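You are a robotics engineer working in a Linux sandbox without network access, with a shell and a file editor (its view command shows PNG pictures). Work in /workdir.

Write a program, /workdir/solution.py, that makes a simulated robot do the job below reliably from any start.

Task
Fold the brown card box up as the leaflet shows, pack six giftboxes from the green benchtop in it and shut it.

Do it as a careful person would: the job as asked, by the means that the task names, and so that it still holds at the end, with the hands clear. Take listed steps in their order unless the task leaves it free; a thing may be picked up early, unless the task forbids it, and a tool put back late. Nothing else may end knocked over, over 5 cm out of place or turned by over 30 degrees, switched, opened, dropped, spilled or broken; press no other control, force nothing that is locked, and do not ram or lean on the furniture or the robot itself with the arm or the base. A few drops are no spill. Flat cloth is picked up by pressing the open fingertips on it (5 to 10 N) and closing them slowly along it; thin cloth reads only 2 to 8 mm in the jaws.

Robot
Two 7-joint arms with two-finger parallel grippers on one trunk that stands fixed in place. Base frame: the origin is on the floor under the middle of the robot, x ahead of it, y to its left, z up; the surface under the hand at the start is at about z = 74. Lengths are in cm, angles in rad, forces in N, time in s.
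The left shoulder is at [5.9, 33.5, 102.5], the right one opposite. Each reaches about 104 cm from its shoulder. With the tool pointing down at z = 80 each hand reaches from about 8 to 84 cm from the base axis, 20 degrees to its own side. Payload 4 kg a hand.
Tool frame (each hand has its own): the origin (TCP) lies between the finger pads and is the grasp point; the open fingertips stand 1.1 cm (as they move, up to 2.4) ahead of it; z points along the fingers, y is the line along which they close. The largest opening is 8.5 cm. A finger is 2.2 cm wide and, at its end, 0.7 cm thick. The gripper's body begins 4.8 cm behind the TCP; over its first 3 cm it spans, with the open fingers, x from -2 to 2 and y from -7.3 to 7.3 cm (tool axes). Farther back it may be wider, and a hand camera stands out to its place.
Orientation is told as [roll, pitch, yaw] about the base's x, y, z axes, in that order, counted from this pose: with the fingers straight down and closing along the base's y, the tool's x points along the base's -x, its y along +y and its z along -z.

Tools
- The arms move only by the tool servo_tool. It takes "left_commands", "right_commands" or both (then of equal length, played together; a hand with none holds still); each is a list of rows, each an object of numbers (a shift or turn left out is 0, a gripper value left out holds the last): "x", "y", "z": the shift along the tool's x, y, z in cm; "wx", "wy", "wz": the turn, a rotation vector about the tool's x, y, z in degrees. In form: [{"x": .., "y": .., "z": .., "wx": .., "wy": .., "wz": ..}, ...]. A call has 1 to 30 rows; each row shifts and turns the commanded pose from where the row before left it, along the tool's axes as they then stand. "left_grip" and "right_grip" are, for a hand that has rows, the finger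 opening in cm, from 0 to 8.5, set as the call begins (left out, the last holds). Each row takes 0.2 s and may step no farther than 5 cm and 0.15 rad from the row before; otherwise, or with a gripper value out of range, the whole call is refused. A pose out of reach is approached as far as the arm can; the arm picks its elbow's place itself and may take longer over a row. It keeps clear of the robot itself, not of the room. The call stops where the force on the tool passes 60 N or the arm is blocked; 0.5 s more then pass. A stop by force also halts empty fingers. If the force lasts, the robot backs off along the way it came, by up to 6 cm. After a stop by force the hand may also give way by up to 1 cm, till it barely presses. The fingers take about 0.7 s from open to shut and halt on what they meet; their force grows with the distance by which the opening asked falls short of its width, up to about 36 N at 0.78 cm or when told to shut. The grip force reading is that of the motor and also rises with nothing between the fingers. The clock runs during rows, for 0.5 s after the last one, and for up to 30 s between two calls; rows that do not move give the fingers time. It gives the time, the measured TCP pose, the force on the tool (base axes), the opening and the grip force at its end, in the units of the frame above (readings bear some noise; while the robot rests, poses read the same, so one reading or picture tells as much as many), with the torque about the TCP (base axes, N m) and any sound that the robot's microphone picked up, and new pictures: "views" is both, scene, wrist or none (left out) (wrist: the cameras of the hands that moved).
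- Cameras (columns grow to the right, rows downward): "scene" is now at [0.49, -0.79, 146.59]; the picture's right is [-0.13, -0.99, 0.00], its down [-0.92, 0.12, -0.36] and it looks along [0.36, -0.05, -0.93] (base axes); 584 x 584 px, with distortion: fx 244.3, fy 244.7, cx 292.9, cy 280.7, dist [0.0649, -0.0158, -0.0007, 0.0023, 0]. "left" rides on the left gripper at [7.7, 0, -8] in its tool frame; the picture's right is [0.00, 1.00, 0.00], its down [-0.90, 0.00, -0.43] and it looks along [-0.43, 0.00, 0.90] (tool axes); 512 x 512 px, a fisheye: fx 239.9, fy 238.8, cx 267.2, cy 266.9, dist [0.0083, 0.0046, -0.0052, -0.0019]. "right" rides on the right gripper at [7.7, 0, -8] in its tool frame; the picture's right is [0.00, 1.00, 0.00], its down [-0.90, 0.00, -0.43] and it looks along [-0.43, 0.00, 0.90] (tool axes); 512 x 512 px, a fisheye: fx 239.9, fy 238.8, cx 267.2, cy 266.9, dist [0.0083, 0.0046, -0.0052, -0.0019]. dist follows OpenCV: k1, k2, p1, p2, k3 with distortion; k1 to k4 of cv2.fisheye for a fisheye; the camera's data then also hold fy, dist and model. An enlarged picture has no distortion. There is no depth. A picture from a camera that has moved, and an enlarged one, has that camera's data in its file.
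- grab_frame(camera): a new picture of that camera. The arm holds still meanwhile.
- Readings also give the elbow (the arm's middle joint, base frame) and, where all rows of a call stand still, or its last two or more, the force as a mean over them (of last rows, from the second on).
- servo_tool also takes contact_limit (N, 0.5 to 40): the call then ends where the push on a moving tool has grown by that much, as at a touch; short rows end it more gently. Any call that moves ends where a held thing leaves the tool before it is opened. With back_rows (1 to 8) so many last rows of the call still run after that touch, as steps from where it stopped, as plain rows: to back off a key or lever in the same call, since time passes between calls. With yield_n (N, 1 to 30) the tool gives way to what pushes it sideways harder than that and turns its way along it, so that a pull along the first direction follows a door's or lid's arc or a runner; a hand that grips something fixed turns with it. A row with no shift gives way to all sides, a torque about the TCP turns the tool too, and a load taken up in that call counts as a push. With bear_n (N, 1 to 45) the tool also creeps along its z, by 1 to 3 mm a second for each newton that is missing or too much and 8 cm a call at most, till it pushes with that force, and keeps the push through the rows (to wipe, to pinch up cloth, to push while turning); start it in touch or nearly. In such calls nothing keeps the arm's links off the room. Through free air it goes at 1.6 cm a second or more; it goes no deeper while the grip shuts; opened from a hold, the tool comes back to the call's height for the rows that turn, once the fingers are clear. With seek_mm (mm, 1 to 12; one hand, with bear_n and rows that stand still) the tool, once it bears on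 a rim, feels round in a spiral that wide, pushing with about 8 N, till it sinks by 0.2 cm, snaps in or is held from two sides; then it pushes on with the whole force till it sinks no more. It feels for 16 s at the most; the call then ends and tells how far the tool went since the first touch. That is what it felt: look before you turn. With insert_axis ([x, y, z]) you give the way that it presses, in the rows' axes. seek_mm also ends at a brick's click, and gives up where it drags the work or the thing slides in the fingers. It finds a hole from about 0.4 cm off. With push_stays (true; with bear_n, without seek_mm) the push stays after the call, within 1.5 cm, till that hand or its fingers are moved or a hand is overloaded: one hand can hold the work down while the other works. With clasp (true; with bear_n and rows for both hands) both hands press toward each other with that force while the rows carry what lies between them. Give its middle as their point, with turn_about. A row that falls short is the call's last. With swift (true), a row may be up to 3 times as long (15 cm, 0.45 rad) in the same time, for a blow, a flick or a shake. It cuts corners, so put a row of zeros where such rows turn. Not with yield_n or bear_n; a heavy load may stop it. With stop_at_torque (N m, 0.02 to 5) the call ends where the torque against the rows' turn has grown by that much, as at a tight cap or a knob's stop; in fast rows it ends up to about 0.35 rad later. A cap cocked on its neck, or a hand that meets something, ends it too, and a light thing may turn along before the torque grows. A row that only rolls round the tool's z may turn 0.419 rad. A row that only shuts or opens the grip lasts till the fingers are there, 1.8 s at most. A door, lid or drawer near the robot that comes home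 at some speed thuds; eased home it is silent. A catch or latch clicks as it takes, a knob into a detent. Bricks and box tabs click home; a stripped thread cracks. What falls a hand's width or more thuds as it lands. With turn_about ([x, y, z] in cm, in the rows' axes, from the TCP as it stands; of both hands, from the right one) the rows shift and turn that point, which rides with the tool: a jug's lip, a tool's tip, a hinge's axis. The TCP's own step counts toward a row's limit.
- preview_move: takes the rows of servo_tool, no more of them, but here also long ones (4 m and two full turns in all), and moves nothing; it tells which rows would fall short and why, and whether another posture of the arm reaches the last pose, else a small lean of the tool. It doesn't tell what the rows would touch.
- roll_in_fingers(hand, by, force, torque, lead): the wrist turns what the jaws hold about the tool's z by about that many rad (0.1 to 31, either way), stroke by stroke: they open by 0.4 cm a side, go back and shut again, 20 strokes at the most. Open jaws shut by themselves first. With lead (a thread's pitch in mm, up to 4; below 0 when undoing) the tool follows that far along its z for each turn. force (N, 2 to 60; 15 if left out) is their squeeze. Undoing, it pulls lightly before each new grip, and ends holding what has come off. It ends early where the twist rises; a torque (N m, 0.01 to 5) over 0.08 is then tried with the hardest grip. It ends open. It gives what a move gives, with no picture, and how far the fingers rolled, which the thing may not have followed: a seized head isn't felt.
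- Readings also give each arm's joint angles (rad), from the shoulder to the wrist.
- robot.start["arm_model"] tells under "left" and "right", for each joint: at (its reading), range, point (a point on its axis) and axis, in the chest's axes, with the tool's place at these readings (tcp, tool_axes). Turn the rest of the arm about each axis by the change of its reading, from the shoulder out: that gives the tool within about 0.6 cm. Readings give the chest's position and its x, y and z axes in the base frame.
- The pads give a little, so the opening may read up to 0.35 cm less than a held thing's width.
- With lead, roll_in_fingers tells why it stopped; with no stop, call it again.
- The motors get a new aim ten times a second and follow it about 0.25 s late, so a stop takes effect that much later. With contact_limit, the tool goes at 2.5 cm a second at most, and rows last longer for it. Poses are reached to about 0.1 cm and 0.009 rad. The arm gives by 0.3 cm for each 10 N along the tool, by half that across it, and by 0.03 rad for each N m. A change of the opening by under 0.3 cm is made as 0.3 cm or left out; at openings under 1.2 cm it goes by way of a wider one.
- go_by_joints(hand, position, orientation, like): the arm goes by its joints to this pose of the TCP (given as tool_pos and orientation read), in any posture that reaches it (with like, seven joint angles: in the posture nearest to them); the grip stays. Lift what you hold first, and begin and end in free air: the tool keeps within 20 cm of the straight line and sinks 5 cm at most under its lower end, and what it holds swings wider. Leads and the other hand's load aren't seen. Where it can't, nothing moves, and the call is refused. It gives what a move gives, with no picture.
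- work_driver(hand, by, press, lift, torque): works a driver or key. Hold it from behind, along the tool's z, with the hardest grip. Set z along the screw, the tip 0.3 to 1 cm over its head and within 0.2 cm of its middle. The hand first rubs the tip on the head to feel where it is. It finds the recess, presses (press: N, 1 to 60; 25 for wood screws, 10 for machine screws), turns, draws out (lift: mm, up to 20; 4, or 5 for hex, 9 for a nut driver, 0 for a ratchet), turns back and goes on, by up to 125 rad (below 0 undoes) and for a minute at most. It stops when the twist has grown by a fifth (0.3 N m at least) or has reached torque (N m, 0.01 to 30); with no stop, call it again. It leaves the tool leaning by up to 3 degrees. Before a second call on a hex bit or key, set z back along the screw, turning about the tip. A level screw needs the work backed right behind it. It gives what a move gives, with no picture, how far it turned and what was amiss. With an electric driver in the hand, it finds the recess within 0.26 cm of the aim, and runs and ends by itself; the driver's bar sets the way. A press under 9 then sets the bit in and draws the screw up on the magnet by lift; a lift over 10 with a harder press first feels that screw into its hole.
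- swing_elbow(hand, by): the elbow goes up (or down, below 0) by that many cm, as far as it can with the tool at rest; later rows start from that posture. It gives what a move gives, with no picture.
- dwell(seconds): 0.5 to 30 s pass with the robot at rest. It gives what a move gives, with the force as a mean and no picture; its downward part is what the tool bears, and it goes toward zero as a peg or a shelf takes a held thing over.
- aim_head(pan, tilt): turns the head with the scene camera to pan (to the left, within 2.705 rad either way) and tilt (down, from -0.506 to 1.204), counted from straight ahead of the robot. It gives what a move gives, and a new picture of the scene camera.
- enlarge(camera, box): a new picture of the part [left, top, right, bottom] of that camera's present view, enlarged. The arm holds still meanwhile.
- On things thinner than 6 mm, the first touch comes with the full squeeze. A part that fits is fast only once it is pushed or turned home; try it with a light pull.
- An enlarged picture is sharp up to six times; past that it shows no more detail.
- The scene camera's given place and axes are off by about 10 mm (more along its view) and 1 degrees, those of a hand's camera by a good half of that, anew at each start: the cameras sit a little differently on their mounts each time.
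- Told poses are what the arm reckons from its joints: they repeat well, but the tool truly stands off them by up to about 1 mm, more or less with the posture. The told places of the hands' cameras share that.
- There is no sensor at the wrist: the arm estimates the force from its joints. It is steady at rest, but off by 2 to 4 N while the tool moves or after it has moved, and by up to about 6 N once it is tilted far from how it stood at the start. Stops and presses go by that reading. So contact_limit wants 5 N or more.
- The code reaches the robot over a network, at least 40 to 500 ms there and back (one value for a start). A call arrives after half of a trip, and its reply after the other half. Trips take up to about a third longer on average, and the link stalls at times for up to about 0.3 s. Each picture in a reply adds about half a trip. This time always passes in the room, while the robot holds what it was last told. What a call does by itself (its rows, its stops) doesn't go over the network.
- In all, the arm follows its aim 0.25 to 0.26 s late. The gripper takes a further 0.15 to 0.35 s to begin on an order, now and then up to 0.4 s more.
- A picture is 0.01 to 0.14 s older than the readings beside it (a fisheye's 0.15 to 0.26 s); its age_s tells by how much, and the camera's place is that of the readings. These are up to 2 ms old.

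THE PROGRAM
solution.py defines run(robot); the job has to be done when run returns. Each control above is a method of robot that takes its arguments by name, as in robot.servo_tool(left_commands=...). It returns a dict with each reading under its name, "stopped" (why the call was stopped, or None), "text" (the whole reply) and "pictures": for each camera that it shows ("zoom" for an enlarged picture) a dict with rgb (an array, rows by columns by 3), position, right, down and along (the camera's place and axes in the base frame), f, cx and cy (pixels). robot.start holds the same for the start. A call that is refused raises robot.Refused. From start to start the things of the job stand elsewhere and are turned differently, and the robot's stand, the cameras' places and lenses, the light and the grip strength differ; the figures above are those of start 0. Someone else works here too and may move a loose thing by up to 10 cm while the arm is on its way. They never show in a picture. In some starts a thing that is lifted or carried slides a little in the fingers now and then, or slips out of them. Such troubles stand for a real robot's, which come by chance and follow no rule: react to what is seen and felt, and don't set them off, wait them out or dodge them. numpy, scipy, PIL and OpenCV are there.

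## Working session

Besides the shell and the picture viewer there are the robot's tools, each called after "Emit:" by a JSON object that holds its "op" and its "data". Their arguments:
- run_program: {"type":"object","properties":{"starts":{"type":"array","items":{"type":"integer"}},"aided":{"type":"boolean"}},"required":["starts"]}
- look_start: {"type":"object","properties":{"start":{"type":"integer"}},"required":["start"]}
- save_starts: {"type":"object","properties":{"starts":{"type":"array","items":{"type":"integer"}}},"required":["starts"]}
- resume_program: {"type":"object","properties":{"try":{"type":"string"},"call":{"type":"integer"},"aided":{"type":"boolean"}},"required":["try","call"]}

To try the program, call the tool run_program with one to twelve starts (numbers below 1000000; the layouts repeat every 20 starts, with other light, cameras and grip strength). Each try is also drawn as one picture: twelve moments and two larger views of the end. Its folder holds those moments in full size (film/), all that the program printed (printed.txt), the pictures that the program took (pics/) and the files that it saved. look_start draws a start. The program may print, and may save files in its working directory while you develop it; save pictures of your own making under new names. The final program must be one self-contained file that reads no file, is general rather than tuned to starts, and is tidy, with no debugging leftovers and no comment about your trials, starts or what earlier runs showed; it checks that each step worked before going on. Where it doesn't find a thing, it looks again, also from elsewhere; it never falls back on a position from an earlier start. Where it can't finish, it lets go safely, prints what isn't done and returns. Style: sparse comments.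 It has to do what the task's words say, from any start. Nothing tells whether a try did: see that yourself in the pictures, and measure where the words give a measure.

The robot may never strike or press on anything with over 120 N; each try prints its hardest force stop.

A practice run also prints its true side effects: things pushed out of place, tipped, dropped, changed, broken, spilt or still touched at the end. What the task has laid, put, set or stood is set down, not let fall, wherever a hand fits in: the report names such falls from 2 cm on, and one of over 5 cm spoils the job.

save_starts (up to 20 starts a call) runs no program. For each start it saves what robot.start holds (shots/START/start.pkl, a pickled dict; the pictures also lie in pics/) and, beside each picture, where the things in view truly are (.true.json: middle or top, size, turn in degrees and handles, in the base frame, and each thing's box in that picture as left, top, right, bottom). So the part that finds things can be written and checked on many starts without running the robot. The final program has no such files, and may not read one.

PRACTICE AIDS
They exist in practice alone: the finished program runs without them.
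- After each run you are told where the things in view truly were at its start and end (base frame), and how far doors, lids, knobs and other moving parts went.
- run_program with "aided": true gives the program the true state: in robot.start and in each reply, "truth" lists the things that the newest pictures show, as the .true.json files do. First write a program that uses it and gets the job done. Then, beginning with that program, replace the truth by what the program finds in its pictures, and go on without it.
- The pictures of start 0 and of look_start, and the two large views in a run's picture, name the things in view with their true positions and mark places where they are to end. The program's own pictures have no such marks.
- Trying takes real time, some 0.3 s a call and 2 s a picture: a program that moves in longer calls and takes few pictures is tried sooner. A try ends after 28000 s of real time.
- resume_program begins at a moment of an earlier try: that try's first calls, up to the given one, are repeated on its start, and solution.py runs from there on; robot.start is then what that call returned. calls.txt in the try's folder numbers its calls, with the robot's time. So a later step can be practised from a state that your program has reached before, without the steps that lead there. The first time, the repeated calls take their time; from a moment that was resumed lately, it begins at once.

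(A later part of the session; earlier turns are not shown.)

```bash
cd /workdir && cat src/b_eyes.py
```

```text
CARD, HALF = 0.25, 0.125
BASE_U, BASE_V, EAR_U, WING_V = 7.15, 10.15, 6.85, 9.7
WALL, RIM, LID = 3.91, 4.075, 13.28
GIFT, GIFT_HEIGHT = 4.2, 1.6
CARD_TINT = vec(0.26, 0.205)  # log(R/G) and log(G/B) of the card, less those of the bench


def mirrored(*corners):
    return corners + tuple((u, -v) for u, v in corners[::-1])


def slab(corners, low, high):
    """Points round the lower and the upper face of a flat piece, anticlockwise."""
    corners = vec(*corners)
    if cv2.contourArea(corners.astype(np.float32), True) < 0:
        corners = corners[::-1]
    ring = np.vstack([np.linspace(a, b, int(np.linalg.norm(b - a) / 0.6) + 1, endpoint=False)
                      for a, b in zip(corners, np.roll(corners, -1, 0))])
    return np.stack([np.c_[ring, np.full(len(ring), z)] for z in (low, high)])


def blank_panels():
    """Each panel's parent, a point on its crease, the way it lies from there, and its outline."""
    yield 'tilt', None, X * BASE_U, -X, mirrored((-BASE_U, BASE_V), (BASE_U, BASE_V))
    yield 'front wall', 'tilt', X * -BASE_U, -X, mirrored((-11.1, BASE_V), (-BASE_U, BASE_V))
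    yield 'wall top', 'front wall', X * -11.1, -X, mirrored((-11.75, 9.9), (-11.1, 9.9))
    yield 'inner wall', 'wall top', X * -11.75, -X, mirrored(
        (-15.55, 3.7), (-15.85, 4.1), (-15.85, 7), (-15.55, 7.4), (-15.55, 9.57), (-11.75, 9.85))
    yield 'back wall', 'tilt', X * BASE_U, X, mirrored((BASE_U, BASE_V), (11.06, BASE_V))
    yield 'lid', 'back wall', X * 11.06, X, mirrored((11.06, WING_V), (24.34, WING_V))
    yield 'lid flap', 'lid', X * 24.34, X, mirrored((24.34, 9.25), (27.4, 8.03))
    for h in BOTH:
        side, flip = NAME[h] + ' side', vec(1, h)
        yield side, 'tilt', Y * h * BASE_V, Y * h, flip * [(-EAR_U, BASE_V), (EAR_U, BASE_V), (EAR_U, 14.05), (-EAR_U, 14.05)]
        for end, name, tip in ((-1, ' front ear', 11.9), (1, ' back ear', 11.42)):
            yield NAME[h] + name, side, X * end * EAR_U, X * end, vec(end, h) * [
                (EAR_U, 10.45), (tip, 10.45), (tip, 12.9), (tip - 1.9, 13.85), (EAR_U, 13.85)]
        yield NAME[h] + ' lid wing', 'lid', Y * h * WING_V, Y * h, flip * [
            (11.55, WING_V), (23.5, WING_V), (22.6, 12.8), (15.1, 12.8), (13.15, 11.85), (12.05, 10.85)]


PANELS = {name: (parent, crease + HALF * Z, np.cross(way, Z), slab(outline, 0, CARD))
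          for name, parent, crease, way, outline in blank_panels()}
GIFT_SLAB = slab(mirrored((-GIFT / 2, GIFT / 2), (GIFT / 2, GIFT / 2)), 0.3, GIFT_HEIGHT)
POSE = {'x': 2, 'y': 2, 'yaw': 5}
MOUNT = {h: {(h, i): 0.5 if i < 3 else 0.7 for i in range(6)} for h in BOTH}


def panel_frames(box):
    frames = {None: (rot(Z, box['yaw']), vec(box['x'], box['y'], box['z']))}
    for name, (parent, crease, axis, _) in PANELS.items():
        (R, t), turn = frames[parent], rot(axis, box[name])
        frames[name] = R @ turn, t + R @ (crease - turn @ crease)
    return frames


def box_slabs(box):
    frames = panel_frames(box)
    return [panel[3] @ frames[name][0].T + frames[name][1] for name, panel in PANELS.items()]


def gift_slabs(gift):
    R = rot(Z, gift['yaw']) @ rot(Y, gift.get('pitch', 0))
    return [(GIFT_SLAB - Z * GIFT_HEIGHT / 2) @ R.T + vec(gift['x'], gift['y'], gift['z'] + GIFT_HEIGHT / 2)]


def sample(image, pixels):
    return ndimage.map_coordinates(image, [pixels[..., 1], pixels[..., 0]], order=1)


class Shot:
    """A hand camera's picture, with each pixel's vote (-1 to 1) for being card and for being giftbox."""

    def __init__(self, hand, picture):
        self.hand, self.picture = hand, picture
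        self.axes = np.column_stack([picture[k] for k in ('right', 'down', 'along')])
        rgb = cv2.GaussianBlur(picture['rgb'].astype(np.float32), (0, 0), 0.7)
        self.light = np.log(rgb + 4)
        tint = self.light[..., :2] - self.light[..., 1:]
        lit = tint[rgb.max(2) > 70]
        counts = ndimage.gaussian_filter(np.histogram2d(*lit.T, 100, [(-0.3, 0.7)] * 2)[0], 1.5)
        a, b = np.round(CARD_TINT * 100).astype(int)
        both = counts[:38, :60] * (np.sqrt(counts[a:a + 38, b:b + 60]) + 0.01)
        tint -= np.argwhere(both == both.max())[0] / 100 - 0.295
        seen = np.clip((rgb.max(2) - 38) / 20, 0, 1)
        self.red = seen * np.clip((tint[..., 0] - tint[..., 1] - 0.5) / 0.2, -1, 1)
        warm = np.clip(3 * (tint @ vec(1, 2) / (CARD_TINT @ vec(1, 2)) - 0.5), -1, 1)
        self.card = seen * warm * np.clip((0.4 - tint[..., 0] + tint[..., 1]) / 0.15, 0, 1)

    def project(self, points, state):
        p, mount = self.picture, [state[key] for key in MOUNT[self.hand]]
        ray = (points - p['position'] - self.axes @ mount[:3]) @ self.axes @ rot(mount[3:], 1)
        off = np.hypot(ray[..., 0], ray[..., 1]) + 1e-9
        angle = np.minimum(np.arctan2(off, ray[..., 2]), 1.45)
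        angle = angle * np.polyval([*p['dist'][::-1], 1], angle ** 2)
        return ray[..., :2] * (angle / off)[..., None] * (p['f'], p['fy']) + (p['cx'], p['cy'])

    def silhouette(self, slabs, state):
        mask = np.zeros(self.card.shape, np.uint8)
        for low, high in (self.project(s, state) for s in slabs):
            for share in np.linspace(0, 1, min(int(np.abs(high - low).max()) // 2 + 2, 12)):
                cv2.fillPoly(mask, [np.round(16 * (low + share * (high - low))).astype(np.int32)], 1, shift=4)
        return mask

    def edges(self, slabs, state, layer, reach):
        """The slabs' outline points, their normals, and how far off along these the picture has its edge."""
        mask, rings = self.silhouette(slabs, state), [self.project(s, state) for s in slabs]
        start, end = np.hstack(rings), np.hstack([np.roll(ring, -1, 1) for ring in rings])
        middle, normal = (start + end) / 2, (end - start)[0] @ [[0, -1], [1, 0]]
        length = np.linalg.norm(normal, axis=1)
        normal /= length[:, None] + 1e-9
        centre, thick = middle.mean(0), np.abs(((middle[1] - middle[0]) * normal).sum(1))[:, None] / 2 + 2.5
        ahead, behind = (sample(mask, centre + way * thick * normal) for way in (1, -1))
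        normal *= np.where(ahead > 0, -1, 1)[:, None]
        index = np.flatnonzero((ahead * behind == 0) & (length > 1.5))
        face, normal = (((middle[1] - middle[0]) * normal).sum(1) > 0)[index].astype(int), normal[index]
        middle = middle[face, index]
        steps = np.arange(-reach - 3, reach + 3.1, 0.5)
        votes = sample(getattr(self, layer), middle[:, None] + steps[:, None] * normal[:, None])
        runs = ndimage.uniform_filter1d(votes, 5, axis=1)
        inside, outside = runs[:, 2:-10], runs[:, 10:-2]
        best = (inside - outside - 0.3 * np.abs(steps[6:-6]) / reach).argmax(1)
        rows = np.arange(len(best))
        window = votes[rows[:, None], best[:, None] + np.arange(13)]
        offset = steps[best + 6] + window.sum(1) / 4 - (window[:, :2].mean(1) + window[:, -2:].mean(1)) * 13 / 8
        clear = (inside[rows, best] > 0.5) & (outside[rows, best] < -0.5)
        return (face[clear], index[clear]), normal[clear], offset[clear]


def fit(shots, state, model, spread, layer='card', reaches=(14, 7, 4, 3)):
    """Adjust the keys of spread, each by about its value there, till the model's outline lies on the pictures' edges."""
    state, keys, scale = dict(state), list(spread), vec(*spread.values())
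    moved = np.zeros(len(keys))

    def middles(state):
        return np.hstack([(s + np.roll(s, -1, 1)) / 2 for s in model(state)])

    for reach in np.repeat(reaches, 2):
        found = [shot.edges(model(state), state, layer, reach) for shot in shots]
        trials = [state] + [{**state, key: state[key] + 0.01} for key in keys]
        depth = np.array([np.concatenate([(shot.project(points[which], trial) * normal).sum(1)
                                          for shot, (which, normal, _) in zip(shots, found)])
                          for trial, points in zip(trials, map(middles, trials))])
        slopes, offset = (depth[1:] - depth[0]).T * scale / 0.01, np.concatenate([f[2] for f in found])
        step = np.zeros(len(keys))
        for _ in range(4):
            weighted = slopes.T * 0.3 / (1 + ((offset - slopes @ step) / (0.3 * reach)) ** 2)
            step = np.linalg.solve(weighted @ slopes + np.eye(len(keys)), weighted @ offset - moved)
        moved += step
        state.update({key: state[key] + change for key, change in zip(keys, step * scale)})
    return state


def overlap(shots, state, model, layer='card'):
    """The votes within the model's outline: their sum, and their share of all that are cast there."""
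    votes = np.concatenate([getattr(shot, layer)[shot.silhouette(model(state), state) > 0] for shot in shots])
    return votes.sum(), votes.sum() / (np.abs(votes).sum() + 200)


def search(shots, box, far, turns):
    """Rough poses, best first, that put the panels on card and their surroundings off it."""
    here = {**box, 'x': 0, 'y': 0, 'yaw': 0}
    on = np.vstack([(s[1, ::5] - s[1].mean(0)) * 0.75 + s[1].mean(0) for s in box_slabs(here)])
    ring = np.vstack([slab(mirrored((-7 - d, 10 + d), (27 + d, 10 + d)), box['z'], 0)[0, ::5] for d in (2, 5.5, 10)])
    shifts = np.stack(np.meshgrid(*[np.arange(-far, far + 0.1, 1.5)] * 2, [0]), -1).reshape(-1, 1, 3) + (box['x'], box['y'], 0)
    scores = np.zeros((len(turns), len(shifts)))
    for shot in shots:
        covered = cv2.dilate(shot.silhouette(box_slabs(box), box), np.ones((9, 9)))
        off = ring[sample(covered, shot.project(ring @ rot(Z, box['yaw']).T + (box['x'], box['y'], 0), box)) == 0]
        for row, turn in zip(scores, turns):
            for points, sign in ((on, 1), (off, -1)):
                votes = sample(shot.card, shot.project(points @ rot(Z, box['yaw'] + turn).T + shifts, box))
                row += sign * votes.sum(1) / max(len(points), 1)
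    best = np.argsort(-scores.max(1))[:3]
    return [{**box, 'yaw': box['yaw'] + turns[k], **dict(zip('xy', shifts[scores[k].argmax(), 0]))} for k in best]


def settle(shots, box, free):
    """The box that best explains the pictures, near a guess; the angles named in free may be far from it."""
    box = fit(shots, box, box_slabs, POSE, reaches=(14, 7))
    for name in free:
        guess = box[name]
        box[name] = max(np.r_[guess, 0:151:6], key=lambda angle: (
            overlap(shots, {**box, name: angle}, box_slabs)[0] - 2 * abs(angle - guess)))
    loose = {name: 2 for name in PANELS if box[name] and name not in free}
    fitted = fit(shots, box, box_slabs, {**POSE, **loose, **dict.fromkeys(free, 10)}, reaches=(10, 5, 3))
    return {**fitted, **{name: box[name] for name in loose}}


def locate(shots, box, free, far=12, turns=range(-30, 31, 5)):
    found = [settle(shots, guess, free) for guess in [box] + search(shots, box, far, turns)]
    scores = vec(*[overlap(shots, guess, box_slabs)[0] for guess in found])
    return found[np.flatnonzero(scores >= scores.max() - 30)[0]]


def ear_angle(shots, box, h, end):
    """Inside the box an ear has no outline against the bench, but its cut edge shows as a dark line."""
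    name = NAME[h] + (' back ear' if end > 0 else ' front ear')
    tip = np.abs(PANELS[name][3][0, :, 0]).max()
    u = np.linspace(EAR_U + 0.8, tip - 0.2, 30)
    edge = np.c_[end * u, h * ramp(u, [tip - 1.9, tip], [13.85, 12.9]), np.full(30, HALF)]
    dark = [cv2.morphologyEx(shot.light[..., 0], cv2.MORPH_BLACKHAT, np.ones((9, 9))) for shot in shots]
    R, t = panel_frames(box)['tilt']
    slot = slab([(-6.8, 3.5 * h), (-6.8, 7.7 * h), (-6, 7.7 * h), (-6, 3.5 * h)], 0, CARD) @ R.T + t
    dark = [image * (1 - shot.silhouette([slot], box)) for shot, image in zip(shots, dark)]

    def darkness(angle):
        R, t = panel_frames({**box, name: angle})[name]
        return sum(np.sqrt(sample(image, shot.project(edge @ R.T + t, box))).mean() for shot, image in zip(shots, dark))

    return max(range(-40, 151, 2), key=darkness)


def fit_gift(shots, box, gift, others=(), **spread):
    """A giftbox's pose near a guess, and how well (0 to 1) the pictures bear it out."""
    beside = [s for other in others for s in gift_slabs(other)]
    state = fit(shots, {**box, **gift}, lambda g: gift_slabs(g) + beside, {'x': 1, 'y': 1, 'yaw': 10, **spread}, 'red',
                (8, 4, 3))
    filled = overlap(shots, state, gift_slabs, 'red')[1]
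    offsets = np.concatenate([shot.edges(gift_slabs(state), state, 'red', 4)[2] for shot in shots])
    return {key: state[key] for key in gift}, filled, (np.abs(offsets) < 1.5).sum() / len(shots) / GIFT_SLAB.shape[1]


def spot_gifts(shots, box, cell=0.3, far=42):
    """The giftboxes that lie flat round the box and in it."""
    steps = np.arange(-far, far, cell)
    grid = np.stack(np.meshgrid(steps + box['x'], steps + box['y'], box['z'] + GIFT_HEIGHT, indexing='ij'), -1)[:, :, 0]
    votes, weights = 0, 1e-12
    for shot in shots:
        red = sample(shot.red, shot.project(grid, box))
        weight = np.abs(red) / np.linalg.norm(grid - shot.picture['position'], axis=2) ** 4
        votes, weights = votes + red * weight, weights + weight
    votes = np.maximum(votes / weights, 0).astype(np.float32)
    patch = np.stack(np.meshgrid(*[np.arange(-12, 13) * cell] * 2, indexing='ij'), -1)
    scores = []
    for yaw in range(0, 90, 10):
        out = np.abs(patch @ rot(Z, yaw)[:2, :2]).max(2) - GIFT / 2
        inside, ring = out < 0, (out > 0) & (out < 0.7)
        scores.append(cv2.filter2D(votes, -1, inside / inside.sum() - 0.5 * ring / ring.sum()))
    yaws, scores, guesses = 10.0 * np.argmax(scores, 0), np.max(scores, 0), []
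    while scores.max() > 0.35 and len(guesses) < 14:
        at = np.unravel_index(scores.argmax(), scores.shape)
        packed = in_tray(box, grid[at])
        guesses.append({'x': grid[at][0], 'y': grid[at][1], 'z': box['z'] + CARD * packed, 'yaw': yaws[at]})
        scores[np.linalg.norm(grid - grid[at], axis=2) < 3.8] = 0
    gifts = []
    for guess in guesses:
        shot = min(shots, key=lambda s: np.linalg.norm(s.picture['position'][:2] - (guess['x'], guess['y'])))
        gifts.append(fit_gift([shot], box, guess, [g for g in guesses if g is not guess]))
    return gifts


def in_tray(box, point):
    u, v = (vec(point[0] - box['x'], point[1] - box['y'], 0) @ rot(Z, box['yaw']))[:2]
    return abs(u) < BASE_U and abs(v) < BASE_V


def gift_distance(gift, spots):
    local = np.abs((np.asarray(spots) - gift[:2]) @ rot(Z, gift[2])[:2, :2]) - GIFT / 2
    return (np.linalg.norm(np.maximum(local, 0), axis=1) + np.minimum(local.max(1), 0)).min()
```

```bash
cd /workdir && cat src/c_job.py
```

```text
SLOTS = [(2.6, 5.7), (2.6, -5.7), (-2.3, 5.7), (-2.3, -5.7), (2.6, 0), (-2.3, 0)]
BACK_CREASE = vec(BASE_U, 0, HALF)


class Job:
    def __init__(self, robot):
        self.arms = Arms(robot)
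        self.eyes = Eyes(robot)
        self.box = self.eyes.box
        self.holder = None
        self.headroom = 10

    # Looking and holding

    def set_frame(self):
        self.arms.origin = vec(self.box['x'], self.box['y'], self.box['z'])
        self.arms.axes = rot(Z, self.box['yaw'])

    def perch(self, h, u=10):
        options = [(u - du, fwd) for du in (0, 4, 8) for fwd in (0, 10)]
        def path(u, fwd):
            return {h: [(vec(u, 15 * h, self.headroom + 2), aim(fwd, 12 * h))]}
        return path(*self.arms.choose(options, path))[h][0]

    def park(self, *hands, u=10):
        self.arms.play({h: [self.arms.lifted(h, self.headroom), self.perch(h, u)] for h in hands})
        if self.holder in hands:
            self.holder = None

    def look(self, *free, u=10, **expected):
        hands = [h for h in BOTH if h != self.holder]
        self.park(*hands, u=u)
        self.eyes.track(hands, free)
        self.set_frame()

    def hold(self, h, u, v, fwd=0, newtons=34):
        R = aim(fwd, 20 * h)
        self.arms.move(h, [self.arms.lifted(h, self.headroom), ((u, v, self.headroom), R)], grip=0)
        self.holder = h
        return self.arms.press(h, (u, v, CARD), R, newtons)

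    def clearance(self, u, v):
        """Room between the giftboxes and a finger that works from the blank's edge at (u, v) outward."""
        spots = [vec(u + du, v + np.sign(v) * dv) for du in (-1.2, 0, 1.2) for dv in (0, 1.2, 2.4, 3.6)]
        return min((gift_distance(g, spots) for g in self.gifts()), default=9)

    def gifts(self):
        return [(*((vec(x, y, 0) - self.arms.origin) @ self.arms.axes)[:2], yaw - self.box['yaw'])
                for x, y, yaw in self.eyes.gifts]

    # Sides and wings

    def panel_paths(self, h, u, hinge, length, fwd):
        """Fingertip poses that lift a flat panel by its edge, and that bend it over."""
        root, out = vec(u, hinge * h, 0), Y * h
        lift = Z * 1.1 * abs(cs(fwd)[1])

        def flat(gap, z, lean=0):
            return root + out * (length + gap) + Z * z + lift, aim(fwd, lean * h)

        def under(a, r, lean, push=0.0, dz=0.0):
            (c, s), R = cs(a), aim(fwd, lean * h)
            v, z = r * c + HALF * s - 0.06 * push * c, HALF + r * s - HALF * c - 0.03 * push * s + dz
            return root + out * v + Z * z + lift + R[:, 1] * 0.6 * h, R

        def over(a):
            (c, s), R = cs(a), aim(fwd, ramp(a, [90, 150], [30, 10]) * h)
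            normal = out * s - Z * c
            return root + Z * HALF + (length - 0.6) * (out * c + Z * s) + normal * (HALF + stand_off(normal, R) - 0.3), R

        return flat, under, over

    def fold_panel(self, h, u, hinge, length, fwd, now, top):
        arms = self.arms
        flat, under, over = self.panel_paths(h, u, hinge, length, fwd)
        if now < 12:
            # Coming down over the card and sliding out moves any giftbox that lies too close.
            arms.move(h, [flat(-1.2, self.headroom), flat(-1.2, 2.5)], grip=0)
            arms.move(h, [flat(-1.2, 0.75), flat(2.3, 0.75), flat(1.2, 0.75)], step=0.8)
            arms.move(h, [flat(1.05, -0.15), flat(-0.8, -0.15)], step=0.4)
            arms.move(h, [under(a, length - 0.1, ramp(a, [8, 30], [0, 20]), 21, ramp(a, [0, 20, 60], [-0.1, -0.15, -0.3]))
                          for a in np.linspace(2, 60, 29)])
            arms.move(h, [under(42, length + 0.1, 20), flat(1.55, 1.6, 20), flat(1.35, 0.38, 20)], step=0.7)
        else:
            arms.move(h, [flat(1.55, self.headroom, 20), flat(1.55, 2.5, 20), flat(1.35, 0.38, 20)], grip=0, step=2)
        arms.move(h, [flat(0.25, 0.38, 20)] + [
            under(a, length - 0.6, ramp(a, [20, 45], [20, 30]), dz=ramp(a, [20, 60], [-0.45, -0.3]))
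            for a in range(24, 61, 4)], step=0.4)
        arms.move(h, [over(a) for a in np.linspace(70, top, 18)])
        arms.wait(8)
        tip, R = over(75)
        arms.move(h, [over(a) for a in np.linspace(top, 75, 12)] + [(tip + 1.5 * h * Y, R)])

    def raise_panel(self, h, name, places, hinge, length, top, least):
        def paths(u, fwd):
            flat, under, over = self.panel_paths(h, u, hinge, length, fwd)
            return {h: [flat(2.3, 0), flat(1.5, 0, 20), under(45, length, 30), over(top)],
                    -h: [((u, -3.5 * h, 0), aim(fwd, -20 * h))]}

        places = sorted(places, key=lambda u: -min(self.clearance(u, (hinge + length) * h), 0.5))
        u, fwd = self.arms.choose([(u, fwd) for fwd in (0, -10, 10) for u in places], paths)
        if self.holder == h:
            self.park(h)
        self.hold(-h, u, -3.5 * h, fwd, 42)
        self.look()
        self.fold_panel(h, u, hinge, length, fwd, self.box[name], top)
        self.box[name] = 90
        self.look(name)

    def raise_side(self, h):
        self.raise_panel(h, NAME[h] + ' side', (0, 1.5, -1.5, 3, -3, 4.5, -4.5), BASE_V, 3.9, 154, 82)

    def raise_wing(self, h):
        self.raise_panel(h, NAME[h] + ' lid wing', (17.5, 19, 16, 20.5), WING_V, 3.0, 155, 88)

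    # Ears

    def fold_ear(self, h, end, top=160):
        def sweep(a, inward, z=0.65):
            c, s = cs(a)
            along, normal = vec(end * c, -h * s, 0), vec(end * s, h * c, 0)
            tip = vec(end * EAR_U, 10.2 * h, z) + 3.2 * along + (HALF + 1.1 * abs(s) + 1.3 * abs(c)) * normal
            return tip, aim(0, -h * max(inward, ramp(a, [90, 140], [0, 8])))

        arms = self.arms
        inward, = arms.choose([(0,), (8,), (14,)], lambda lean: {h: [sweep(a, lean) for a in (-22, 30, 90)]})
        arms.move(h, [arms.lifted(h, 6.5), sweep(-22, inward, 6.5), sweep(-22, inward)], grip=0, step=2.5)
        arms.move(h, [sweep(a, inward) for a in np.linspace(-22, top, 22)[1:]])
        arms.wait(5)
        arms.move(h, [sweep(a, inward) for a in np.linspace(top, 65, 12)[1:]] + [sweep(65, inward, 6.5)], step=1.5)

    def fold_ears(self, h):
        if self.holder != -h:
            self.park(h)
            self.hold(-h, 0, -3.5 * h)
            self.look()
        for end, name in ((1, ' back ear'), (-1, ' front ear')):
            self.fold_ear(h, end)
            self.box[NAME[h] + name] = 90
        self.look(NAME[h] + ' side', NAME[h] + ' back ear', NAME[h] + ' front ear')

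    # Tilting the box by its sides, so that the bench bends a crease

    def tilt_poses(self, end, angles, lean, shifts, place=0.0, back=0.0):
        pivot, R = vec(end * BASE_U, 0, HALF), aim(end * lean)
        grasp = vec(place, 0, 1.3 if lean < 42 else 1.9) - back * R[:, 2] - pivot
        return {h: [(pivot + rot(Y, end * a) @ grasp + vec(shift, h * BASE_V, -ramp(a, [0, 15], [0, 0.2])),
                     rot(Y, end * a) @ R) for a, shift in zip(angles, np.broadcast_to(shifts, len(angles)))]
                for h in BOTH}

    def take_sides(self, end, angle, lean, place=0.0):
        above, near, on = (self.tilt_poses(end, [angle], lean, 0, place, back) for back in (8, 0.3, 0))
        self.arms.play({h: above[h] + near[h] for h in BOTH}, grip=3.6, step=2)
        self.arms.play({h: on[h] * 4 for h in BOTH}, grip=0)
        if not all(0.12 < self.arms.width(h) < 0.7 for h in BOTH):
            raise Blocked('missed the sides')

    def leave_sides(self, end, angle, lean, shift, place=0.0):
        above, near = (self.tilt_poses(end, [angle], lean, shift, place, back) for back in (8, 0.3))
        self.arms.play({h: near[h] * 3 for h in BOTH}, grip=3)
        self.arms.play(above, step=2)
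        self.box['x'], self.box['y'] = (self.arms.origin + self.arms.axes[:, 0] * shift)[:2]
        self.set_frame()

    def lift_front(self, top=72):
        def paths(lean, shift, count=5):
            angles = np.linspace(0, top, count)
            return self.tilt_poses(-1, angles, lean, shift * (angles / top) ** 1.5)

        lean, shift = self.arms.choose([(a, s) for a in (30, 20, 40, 10, 50) for s in (8, 4, 12, 0)], paths)
        self.take_sides(-1, 0, lean)
        self.arms.play(paths(lean, shift, 20))
        self.arms.wait(8)
        self.arms.play({h: path[::-1] for h, path in paths(lean, shift, 20).items()})
        self.leave_sides(-1, 0, lean, 0)
        self.box['front wall'] = 36
        self.look('front wall', u=6)

    # The double front wall

    def front_paths(self, h, limit, side):
        """Poses that crease the wall top and that roll the inner wall in; the wrist stays behind u = limit."""
        def turn(u, lean):
            lean = min(lean, np.degrees(np.arcsin(np.clip((u - limit) / 33.4, 0, 1))))
            return aim(lean, side * h, 90 * h), lean

        def shut(u, z):
            R, lean = turn(u, 25)
            return vec(u - ramp(u, [-14, -9], [0.04, 0]) * (25 - lean), 0, z), R

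        def bend(a):
            # Sliding toward the crease keeps the front wall from tipping in onto the ears.
            c, s = cs(a)
            along, normal = vec(s, 0, c), vec(-c, 0, s)
            spot = vec(-7.3, 0, RIM) + ramp(a, [20, 85], [3.6, 2.7]) * along
            R, _ = turn(spot[0] - 1, 25)
            return spot + normal * (HALF + stand_off(normal, R) - ramp(a, [0, 60], [-0.3, 0.35])), R

        def far_pad(u, z, lean, opening=4.2):
            R, lean = turn(u - opening / 2, lean)
            return vec(u, 0, z) - opening / 2 * vec(cs(lean)[0], 0, cs(lean)[1]), R

        return shut, bend, far_pad

    def lock_front(self):
        def paths(h, limit, side):
            shut, bend, far_pad = self.front_paths(h, limit, side)
            return {h: [shut(-16.5, 2.6), shut(-16.5, 9), shut(-8.3, 6.9), far_pad(-10, 9, 30), far_pad(-5, 5, 30)],
                    -h: [((4, -3 * h, 0), aim(-15, -20 * h))]}

        arms = self.arms
        h, limit, side = arms.choose(
            [(h, limit, side) for limit in (-31, -27, -24, -21) for side in (0, -8, 8) for h in BOTH], paths)
        shut, bend, far_pad = self.front_paths(h, limit, side)
        self.hold(-h, 4, -3 * h, -15, 36)
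        self.look('front wall', u=2)

        arms.move(h, [((-8, 10 * h, 13), shut(-16.5, 9)[1]), shut(-16.5, 11), shut(-16.5, 2.6)], grip=0)
        arms.move(h, [shut(u, z) for u, z in ((-14.3, 2.8), (-12.8, 4), (-11.2, 5.2), (-9.9, 6.1))] + [bend(0)], step=0.5)
        arms.move(h, [bend(a) for a in range(3, 91, 3)])
        arms.wait(8)
        arms.move(h, [bend(a) for a in np.linspace(90, 40, 9)[1:]] + [shut(-7.5, 8.5), shut(-10.5, 9.5)], step=0.8)

        arms.move(h, [far_pad(-10.3, 9.5, 30), far_pad(-10, 6.6, 30)], grip=4.2, step=1.5)
        arms.move(h, [far_pad(u, z, 30) for u, z in ((-7.5, 6.6), (-5.2, 5.8), (-4.2, 5.05), (-3.85, 4.3))], step=0.4)
        arms.move(h, [far_pad(-3.75, 3.2, 25)], step=0.3)
        arms.move(h, [far_pad(-4.2, 2.3, 0, 3.3)], grip=3.3, step=0.3)
        # The tabs only scrape over the base if the inner wall is pinched at its foot.
        arms.move(h, [far_pad(-4.7, 1.5, 0, 2.7), far_pad(-4.7, 0.65, 0, 2.7)], grip=2.7, step=0.3)
        R = aim(0, side * h, 90 * h)
        for opening, z in ((1.9, 0.65), (1.3, 0.7), (0, 0.8)):
            arms.move(h, [((-7.3 + max(opening, 0.9) / 2, 0, z), R)] * 4, grip=opening, step=0.3)
        pinched = arms.width(h)
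        arms.move(h, [((-6.7, 0, 0.8), R)] * 3, grip=1.3)
        arms.move(h, [((-6.7, 0, 0.9), R)] * 3 + [((-6.8, 0, 7), R)], grip=2.5, step=1)

        arms.heard = ''
        arms.move(h, [((-6.5, 0, 6), R)] * 3 + [((-6.5, 0, 4.8), R)], grip=0)
        arms.move(h, [((-6.5, 0, 2.8), R)] * 3, step=0.15)
        arms.move(h, [((-6.5, 0, 8), R)], step=0.5)
        self.box.update({'front wall': 90, 'wall top': 90, 'inner wall': 90, 'left side': 90, 'right side': 90})
        self.park(*BOTH)
        self.look('front wall', u=6)

    # Back wall, lid wings and flap

    def raise_back(self, top=88, stay=47):
        def paths(lean, shift, place, count=6):
            angles = np.linspace(0, top, count)
            return self.tilt_poses(1, angles, lean, shift * np.minimum(angles / 50, 1), place)

        # The further the hands end up leaning, the further they must keep from whatever stands behind the blank.
        options = [(lean, shift, place) for shift in (-8, -12, -16, -19) for lean in (35, 45, 25, 15)
                   for place in (1, 3) if shift + 33.4 * cs(top - lean)[1] < 20]
        lean, shift, place = self.arms.choose(options, paths)
        self.take_sides(1, 0, lean, place)
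        self.arms.play(paths(lean, shift, place, 20))
        self.arms.wait(8)
        self.arms.play(self.tilt_poses(1, np.linspace(top, stay, 12), lean, shift, place))
        self.leave_sides(1, stay, lean, shift, place)
        self.box.update({'tilt': 43, 'back wall': 43})
        self.headroom = 14
        self.look('tilt', u=16)

    def lower_tray(self):
        arms, angle = self.arms, self.box['tilt']
        home = (self.home - arms.origin) @ arms.axes[:, 0]

        def later(shift, h):
            return {k: [(tip + X * shift, R) for tip, R in path] for k, path in self.shut_reach(h).items()}

        shift, _ = arms.choose([(home + s, h) for s in (0, -2, -4, -5.5, -7) for h in BOTH], later)

        def paths(lean, place, count=4):
            angles = np.linspace(angle, 0, count)
            return self.tilt_poses(1, angles, lean, shift * np.minimum(1.2 - 1.2 * angles / angle, 1), place)

        lean, place = arms.choose([(lean, place) for lean in (25, 35, 15, 5) for place in (1, 3)], paths)
        self.take_sides(1, angle, lean, place)
        arms.play(paths(lean, place, 16))
        self.leave_sides(1, 0, lean, shift, place)
        self.box['tilt'] = 0
        self.headroom = 15
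        self.look('back wall', u=12)

    def flap_crease(self, back, lid=0.0):
        return BACK_CREASE + sum(n * vec(cs(a)[0], 0, cs(a)[1]) for n, a in ((WALL, back), (LID, back + lid)))

    def fold_flap(self, bend=100):
        """Pinching the sloping flap with an upright hand bends it; a twist bends it further."""
        arms, slope = self.arms, self.box['back wall'] + self.box['lid']
        crease, twist = self.flap_crease(self.box['back wall'], self.box['lid']), bend + slope - 90

        def on(h, side, lean, gap):
            R = rot(Y, -lean) @ aim(0, side * h, 90 * h)
            return crease + rot(Y, -lean) @ Z * (gap + 1.1 * cs(side)[1]), R

        h, side = arms.choose([(h, side) for side in (0, 10, 18) for h in BOTH],
                              lambda h, side: {h: [on(h, side, 0, 5), on(h, side, twist, 0)]})
        arms.move(-h, [((8, -22 * h, 17), aim(0, -15 * h))])
        tip, R = on(h, side, 0, 5)
        arms.move(h, [(tip + vec(-5, 8 * h, 2), R), (tip, R), on(h, side, 0, -0.1)], grip=6, step=2)
        for opening, gap in ((3, 0.1), (1.5, 0.4), (0, 0.6)):
            arms.move(h, [on(h, side, 0, gap)] * 3, grip=opening)
        arms.move(h, [on(h, side, a, 0.6) for a in np.r_[np.linspace(0, twist, 12), np.linspace(twist, 8, 10)]])
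        arms.move(h, [on(h, side, 8, 0.6)] * 3 + [on(h, side, 8, 6)], grip=3)
        self.box['lid flap'] = 52
        self.look('back wall', 'lid flap', u=12)

    # Packing

    def plan_grasp(self, gift, others, slot):
        u, v, yaw = gift

        def paths(h, turn, pitch):
            held = aim(pitch)
            return {h: [((u, v, z), rot(Z, turn) @ held) for z in (0.6, 7)] + [((*slot, z), held) for z in (0.8, 7)]}

        def room(turn):
            spots = [(vec(u, v, 0) + rot(Z, turn) @ vec(a, b, 0))[:2] for a in (-1.1, 0, 1.1) for b in (-3.9, -3, 3, 3.9)]
            wall = min(max(abs(p[0]) - BASE_U, abs(p[1]) - BASE_V) for p in spots) - HALF
            return min([gift_distance(g, spots) for g in others] + [abs(wall), 0.6])

        h = 1 if v > 0 else -1
        turns = [t for t in (yaw + 45) % 90 - 45 + vec(0, 90, -90) if -70 < (t + self.box['yaw']) * h and abs(t) < 120]
        turns.sort(key=lambda t: (-room(t), abs(t)))
        good = [t for t in turns if room(t) > room(turns[0]) - 0.3]
        return self.arms.choose([(h, t, pitch) for pitch in (0, -12, 12, -22, 22) for t in good], paths)

    def pack_one(self, gift, others, slot):
        arms = self.arms
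        h, turn, pitch = self.plan_grasp(gift, others, slot)
        held = aim(pitch)
        R, z = rot(Z, turn) @ held, 0.35 + 1.1 * abs(cs(pitch)[1])
        u, v, _ = gift
        arms.move(h, [((u, v, self.headroom), R), ((u, v, 5), R)], grip=GIFT + 1.1)
        self.eyes.find_gifts([h])
        arms.move(h, [((u, v, 2.3), R)])
        arms.move(h, [((u, v, z), R)], step=0.5, contact_limit=10)
        arms.move(h, [((u, v, z), R)] * 4, grip=GIFT - 0.3)
        carry = z + RIM + 0.6
        arms.move(h, [((u, v, carry), R)], step=1.2)
        arms.move(h, [((*slot, carry), held)], step=2.5)
        self.eyes.find_gifts([h])
        arms.move(h, [((*slot, z + CARD + 0.05), held)], step=0.6, contact_limit=10)
        arms.move(h, [((*slot, z + CARD + 0.1), held)] * 3 + [((*slot, 7), held)], grip=GIFT + 0.6, step=1.5)
        self.park(h, u=6)

    def pack(self):
        for slot in SLOTS:
            self.look(u=6)
            self.eyes.find_gifts(BOTH)
            gifts = self.gifts()
            loose = [g for g in gifts if abs(g[1]) > BASE_V or abs(g[0]) > BASE_U]
            gift = min(loose, key=lambda g: np.hypot(g[0] - slot[0], g[1] - 2 * slot[1]))
            self.pack_one(gift, [g for g in gifts if g is not gift], slot)

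    # Shutting

    def shut_reach(self, h, fwd=20):
        return {h: [(vec(23.5, h, 8.3), aim(0, 25 * h)), (vec(20, 0, 12), aim(0, 18 * h)), (vec(10, -3 * h, 3), DOWN)],
                -h: [(vec(-7.8, -1.5 * h, 4), aim(fwd, -12 * h)), (vec(-11, -3 * h, 11), aim(12, -20 * h))]}

    def shut(self):
        arms = self.arms
        h, fwd = arms.choose([(h, fwd) for fwd in (20, 12) for h in BOTH], self.shut_reach)
        holding, tucking = aim(fwd, -12 * h), aim(12, -20 * h)
        slope, flap = self.box['back wall'] + self.box['lid'], self.box['lid flap']

        def behind(a):
            R = aim(ramp(a, [60, 100], [0, -5]), 25 * h)
            if a < 90:
                return self.flap_crease(a) + vec(1.1 + HALF, h, -1.8), R
            c, s = cs(a)
            return self.flap_crease(90, a - 90) - 1.8 * vec(c, 0, s) + HALF * vec(s, 0, -c) + vec(1.1, h, 0), R

        def on_flap(rise, bend, gap=0.0):
            c, s = cs(rise - bend)
            spot = self.flap_crease(90, 90 - rise) + 1.9 * vec(-c, 0, s) + (HALF + gap) * vec(s, 0, c)
            return spot + tucking[:, 0] * 1.1 - 3 * h * Y

        # One hand holds the tray by its front wall while the other swings the lid over.
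        arms.move(-h, [((-7.7, -1.5 * h, 10), holding), ((-7.7, -1.5 * h, 4.8), holding)], grip=0)
        arms.move(-h, [((-7.9, -1.5 * h, 3.1), holding)] * 2, step=0.2)
        tip, R = behind(slope)
        arms.move(h, [(tip + vec(1.6, 5 * h, 10), R), (tip + vec(1.6, 0, 6), R), (tip + vec(1.6, 0, -0.3), R)], grip=0)
        arms.move(h, [behind(a) for a in np.linspace(slope, 152, 32)], step=1.2)

        # The first takes the lid over by its flap, and the other backs the box up.
        arms.move(-h, [((-7.9, -1.5 * h, 5), holding), ((-10.8, -3 * h, 6), tucking), ((-11, -3 * h, 11), tucking),
                       (on_flap(28, flap, 1.4), tucking)], step=2)
        arms.move(-h, [(on_flap(28, flap), tucking), (on_flap(25, flap + 4), tucking)], step=0.3)
        tip, R = behind(152)
        arms.move(h, [(tip + vec(1, 0, 3), R), ((10.5, h, 14), R)])
        arms.move(h, [((10.5, -3 * h, 10), DOWN), ((10, -3 * h, 3), DOWN), ((8.6, -3 * h, 3), DOWN)], grip=8.5, step=1.5)

        # Only the flap's spring against the inner wall keeps the lid down.
        give = vec(0, 0, 0)
        for rise, bend in ((22, 66), (20, 77), (18, 87), (17, 95), (16.5, 101), (16, 102), (13, 102), (10.5, 100)):
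            tip = on_flap(rise, bend) + give
            arms.move(-h, [(tip, tucking)] * 2, step=0.3)
            give = tip - arms.pose(-h)[0] + X * (arms.pose(h)[0][0] - BASE_U - HALF - 1.1)
        tip = arms.pose(-h)[0]
        arms.move(-h, [(tip + vec(-0.4, 0, 0.1), tucking), (tip + vec(-2, 0, 0.3), tucking)], step=0.15)
        arms.move(-h, [((-9, -2 * h, 10), tucking), ((-4, -2 * h, 10), tucking), ((-4, -2 * h, 7), tucking)], step=1.5)
        arms.move(-h, [((-4, -2 * h, 4.35), tucking)] * 3, step=0.3)
        arms.move(-h, [((-4, -2 * h, 9), tucking)], step=1.5)
        arms.move(h, [((11, -3 * h, 3.5), DOWN), ((11, -3 * h, 11), DOWN)], step=1.5)
        self.box.update({'back wall': 88, 'lid': 92, 'lid flap': 88})
        self.headroom = 11
        self.park(-h, u=4)
        self.look('lid', u=4)

    def survey(self):
        self.eyes.find_blank()
        self.set_frame()
        arms = self.arms
        for left, right in (((8, 14, 16, 0, 12, 0), (8, -14, 16, 0, -12, 0)),
                            ((2, 13, 13, 0, 5, 70), (2, -13, 13, 0, -5, -70)),
                            ((10, 14, 13, 12, 25, -35), (10, -14, 13, 12, -25, 35))):
            arms.play({h: [(p[:3], aim(*p[3:]))] for h, p in zip(BOTH, (left, right))}, grip=0)
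            self.eyes.add_views(BOTH)
        self.eyes.calibrate()
        self.set_frame()
        self.home = arms.origin

    def steps(self):
        return [self.survey, lambda: self.raise_side(1), lambda: self.raise_side(-1), lambda: self.fold_ears(-1),
                lambda: self.fold_ears(1), lambda: (self.park(*BOTH), self.look(), self.lift_front()), self.lock_front,
                self.raise_back, lambda: self.raise_wing(1), lambda: self.raise_wing(-1),
                lambda: (self.park(*BOTH, u=16), self.look('tilt', u=16), self.lower_tray()), self.fold_flap, self.pack,
                lambda: (self.look('back wall', 'lid flap'), self.shut())]


def run(robot):
    for step in Job(robot).steps():
        step()
```

```bash
cd /workdir && cat src/dbg.py; cat dev/b_eyes_stub.py | sed -n '/class Eyes/,$p'; cat src/res.py; cat dev/logs.sh; cat dev/vs.py; cat dev/off.py
```

```text
# ---- development hooks ----
import pickle, sys, traceback, builtins
def log(*a):
    with open('log.txt', 'a') as f:
        f.write(' '.join(map(str, a)) + '\n')
def fmt(a, n=2):
    return '(' + ' '.join(f'{x:.{n}f}' for x in a) + ')'
class Spy:
    def __init__(s, robot):
        s.__dict__.update(robot=robot, n=0, start=robot.start, Refused=robot.Refused, last=robot.start)
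    def __getattr__(s, name):
        def call(**kw):
            s.n += 1
            s.last = getattr(s.robot, name)(**kw)
            return s.last
        return call
TRUE = {}
def read_truth(r):
    seen = {}
    for t in r.get('truth', []):
        if t['name'] == 'brown card box':
            a = t['tilt']; yaw = t['yaw'] + 90; k = BASE_U * (1 - cs(a)[0])
            seen.update(x=t['centre'][0] - k * cs(yaw)[0], y=t['centre'][1] - k * cs(yaw)[1], yaw=yaw, tilt=a)
        elif 'now' in t:
            seen[t['name'][15:]] = t['now']
    TRUE.update(seen)
    return seen
def show(seen):
    o = ''
    for tag, names in (('S', HINGES[0:2]), ('EF', HINGES[2:4]), ('EB', HINGES[4:6]), ('F', HINGES[6:9]), ('B', HINGES[9:12]), ('W', HINGES[12:])):
        if any(abs(seen.get(n, 0)) > 0.5 for n in names):
            o += tag + ':' + '/'.join(f'{seen[n]:.0f}' if n in seen else '?' for n in names) + ' '
    return o
def shots(e, hands, tag):
    seen, gifts, pics = {}, [], {}
    for h in hands:
        r = e.robot.grab_frame(camera=NAME[h]); seen.update(read_truth(r)); pics[h] = r['pictures'][NAME[h]]
        gifts += [t for t in r.get('truth', []) if t['name'] == 'giftbox']
    tools = {h: JOB.arms.tool(h) for h in BOTH}
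    pickle.dump(dict(pics=pics, seen=seen, true=dict(TRUE), gifts=gifts, box=dict(e.box), tools=tools, grip=dict(JOB.arms.grip), tag=tag), open(f'v{e.robot.n:03d}.pkl', 'wb'))
    return seen, gifts
def t_track(e, hands, free):
    seen, gifts = shots(e, hands, free)
    d = vec(seen['x'] - e.box['x'], seen['y'] - e.box['y'], 0) @ rot(Z, e.box['yaw']) if 'x' in seen else vec(0, 0, 0)
    dy = seen.get('yaw', e.box['yaw']) - e.box['yaw']
    log(f"[{e.robot.n}] look", f"moved {fmt(d[:2], 1)} {dy:.0f}" if np.abs(d).max() > 0.25 or abs(dy) > 1 else '', f"tilt {seen['tilt']}" if seen.get('tilt') else '', show(seen))
    e.box.update(seen)
    t_gifts(e, gifts)
def t_gifts(e, gifts):
    new = {tuple(t['centre'][:2]): t['yaw'] for t in gifts}
    old = [g for g in e.gifts if all(np.hypot(g[0] - x, g[1] - y) > 2 for x, y in new)]
    e.gifts = [(*p, a) for p, a in new.items()] + (old if len(new) + len(old) <= 6 else [])
def t_find_gifts(e, hands):
    seen, gifts = shots(e, hands, 'gifts'); t_gifts(e, gifts)
def t_find_blank(e):
    e.box.update(read_truth(e.robot.start)); t_gifts(e, [t for t in e.robot.start['truth'] if t['name'] == 'giftbox'])
def t_views(e, hands):
    seen, gifts = shots(e, hands, 'survey'); e.box.update(seen)
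Eyes.track, Eyes.find_gifts, Eyes.find_blank, Eyes.add_views, Eyes.calibrate = t_track, t_find_gifts, t_find_blank, t_views, lambda e: None
_choose, _play = Arms.choose, Arms.play
def d_choose(s, options, paths):
    o = _choose(s, options, paths)
    m = min(s.margin(h, *p) for h, path in paths(*o).items() for p in path)
    who = sys._getframe(1).f_code.co_name
    if who != 'perch' and (o is not options[0] or m < 4): log(f'   {who} {fmt(o, 1)} room {m:.1f}')
    return o
def d_play(s, paths, grip=None, step=4.0, **kw):
    f = sys._getframe(1)
    while f.f_code.co_name in ('move', 'press'): f = f.f_back
    try:
        _play(s, paths, grip, step, **kw)
    finally:
        with open('moves.txt', 'a') as o:
            o.write(f'[{s.robot.n}] {f.f_code.co_name}:{f.f_lineno} ' + ' | '.join(f"{NAME[h][0]} {fmt(s.pose(h)[0])} d{fmt(s.pose(h, True)[0] - s.pose(h)[0], 1)} F{fmt(s.force(h), 0)} w{s.width(h):.2f}" for h in paths) + ' ' + str(s.reply.get('heard', '')) + '\n')
        extra = [l for l in s.reply['text'].split('\n') if not l.startswith(('left_', 'right_', 'chest', 'head', 't:')) and 'joints allow a turn' not in l]
        if extra: log(f'   [{s.robot.n}] {f.f_code.co_name}:', ' '.join(extra)[:260])
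Arms.choose, Arms.play = d_choose, d_play
def run(robot):
    global JOB
    JOB = Job(Spy(robot))
    try:
        steps = JOB.steps()
        if RESUME:
            st = pickle.loads(RESUME)
            JOB.eyes.box.update(st['box']); JOB.eyes.__dict__.update(st['eyes']); JOB.__dict__.update(st['job']); JOB.arms.__dict__.update(st['arms'])
            TRUE.update(st['true']); JOB.arms.robot.n = st['call']
        for i in STEPS or range(len(steps)):
            log(f'-- step {i} at call {JOB.arms.robot.n}')
            pickle.dump(dict(box=JOB.box, eyes={k: v for k, v in JOB.eyes.__dict__.items() if k not in ('robot', 'box', 'arms')},
                             job={k: v for k, v in JOB.__dict__.items() if k not in ('arms', 'eyes', 'box')}, true=TRUE, call=JOB.arms.robot.n,
                             arms={k: getattr(JOB.arms, k) for k in ('command', 'grip', 'origin', 'axes')}), open(f'state{i}.pkl', 'wb'))
            steps[i]()
    except Exception:
        log('CRASH', [f'{f.name}:{f.lineno}' for f in traceback.extract_tb(sys.exc_info()[2])][1:], repr(sys.exc_info()[1]))
        JOB.arms.robot.grab_frame(camera='scene')
STEPS = RESUME = None
def peek(tag=''):
    seen = {}
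    for c in ('left', 'right'): seen.update(read_truth(JOB.arms.robot.grab_frame(camera=c)))
    log('   peek', tag, show(seen))
class Eyes:
    def __init__(self, robot):
        self.robot = robot
        self.box = dict.fromkeys(['x', 'y', 'yaw', 'tilt'] + HINGES, 0.0)
        self.box['z'] = 74.0
        self.gifts = []
# usage: res.py RUNDIR STEP [LAST] -> writes x_res.py (state at the start of STEP), prints the call to resume from
import sys, pickle, re
run, step = sys.argv[1], int(sys.argv[2])
last = int(sys.argv[3]) if len(sys.argv) > 3 else 13
st = pickle.load(open(f'/workdir/runs/{run}/state{step}.pkl', 'rb'))
open('/workdir/src/x_res.py', 'w').write(f'\nSTEPS = list(range({step}, {last + 1}))\nRESUME = {pickle.dumps(st)!r}\n')
print('resume at call', st['call'])
#!/bin/bash
# compact logs of the newest run batch
cd /workdir; n=${1:-$(ls -d runs/* | tail -1 | cut -c6-8)}
for d in runs/${n}_*; do echo "== $d"; grep -v "look   \|^-- step" $d/log.txt | cut -c1-${2:-170} | tail -${3:-14}; grep "look" $d/log.txt | tail -1; done
import sys, pickle, glob, numpy as np, cv2
run = sys.argv[1]; size = int(sys.argv[2]); cols = int(sys.argv[3]); ims = []
for a in sys.argv[4:]:
    n = int(a.rstrip('lr')); d = pickle.load(open(f'/workdir/runs/{run}/v{n:03d}.pkl', 'rb'))
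    for h, p in d['pics'].items():
        if a[-1] == 'l' and h == -1 or a[-1] == 'r' and h == 1: continue
        im = cv2.resize(p['rgb'][..., ::-1], (size, size), interpolation=cv2.INTER_AREA)
        cv2.putText(im, f"{n}{'l' if h == 1 else 'r'}", (3, 16), 0, 0.6, (0, 255, 255), 1); ims.append(im)
while len(ims) % cols: ims.append(ims[0] * 0)
cv2.imwrite('/workdir/pics/sheet.png', np.vstack([np.hstack(ims[i:i + cols]) for i in range(0, len(ims), cols)]))
import pickle, glob, json, time, sys
exec(open('/workdir/src/a_base.py').read() + open('/workdir/src/b_eyes.py').read())
def load(run, n): return pickle.load(open(f'/workdir/runs/{run}/v{n:03d}.pkl', 'rb'))
def shots_of(d): return [Shot(h, p) for h, p in d['pics'].items()]
def fresh(): return {**dict.fromkeys(['x', 'y', 'yaw', *PANELS, *MOUNT[1], *MOUNT[-1]], 0.0), 'z': 74.0}
def draw(shot, state, model=None, layer='card', size=None):
    model = model or box_slabs
    im = np.ascontiguousarray(shot.picture['rgb'][..., ::-1]); k = 2; im = cv2.resize(im, None, fx=k, fy=k, interpolation=cv2.INTER_CUBIC)
    sl = model(state); which, n, off = shot.edges(sl, state, layer, 4)
    for s in sl: cv2.polylines(im, [np.round(16 * (k * shot.project(s[1], state) + 0.5)).astype('i4')], True, (255, 0, 0), 1, cv2.LINE_AA, 4)
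    mid = shot.project(np.hstack([(s + np.roll(s, -1, 1)) / 2 for s in sl])[which], state)
    for q, o in zip(mid + n * off[:, None], off): cv2.circle(im, tuple(np.round(k * q + 0.5).astype(int).tolist()), 2, (0, 255, 0) if abs(o) < 1 else (0, 0, 255), -1)
    return cv2.resize(im, (size, size), interpolation=cv2.INTER_AREA) if size else im
def sheet(ims, cols):
    while len(ims) % cols: ims.append(ims[0] * 0)
    cv2.imwrite('/workdir/pics/sheet.png', np.vstack([np.hstack(ims[i:i + cols]) for i in range(0, len(ims), cols)]))
def calib(run):
    ds = [load(run, n) for n in (3, 6, 9)]; sh = [s for d in ds for s in shots_of(d)]
    st = fresh(); st.update({k: ds[0]['true'][k] for k in ('x', 'y', 'yaw')})
    return fit(sh, st, box_slabs, {**POSE, 'z': 0.3, **MOUNT[1], **MOUNT[-1]}), sh, ds[0]['true']
```

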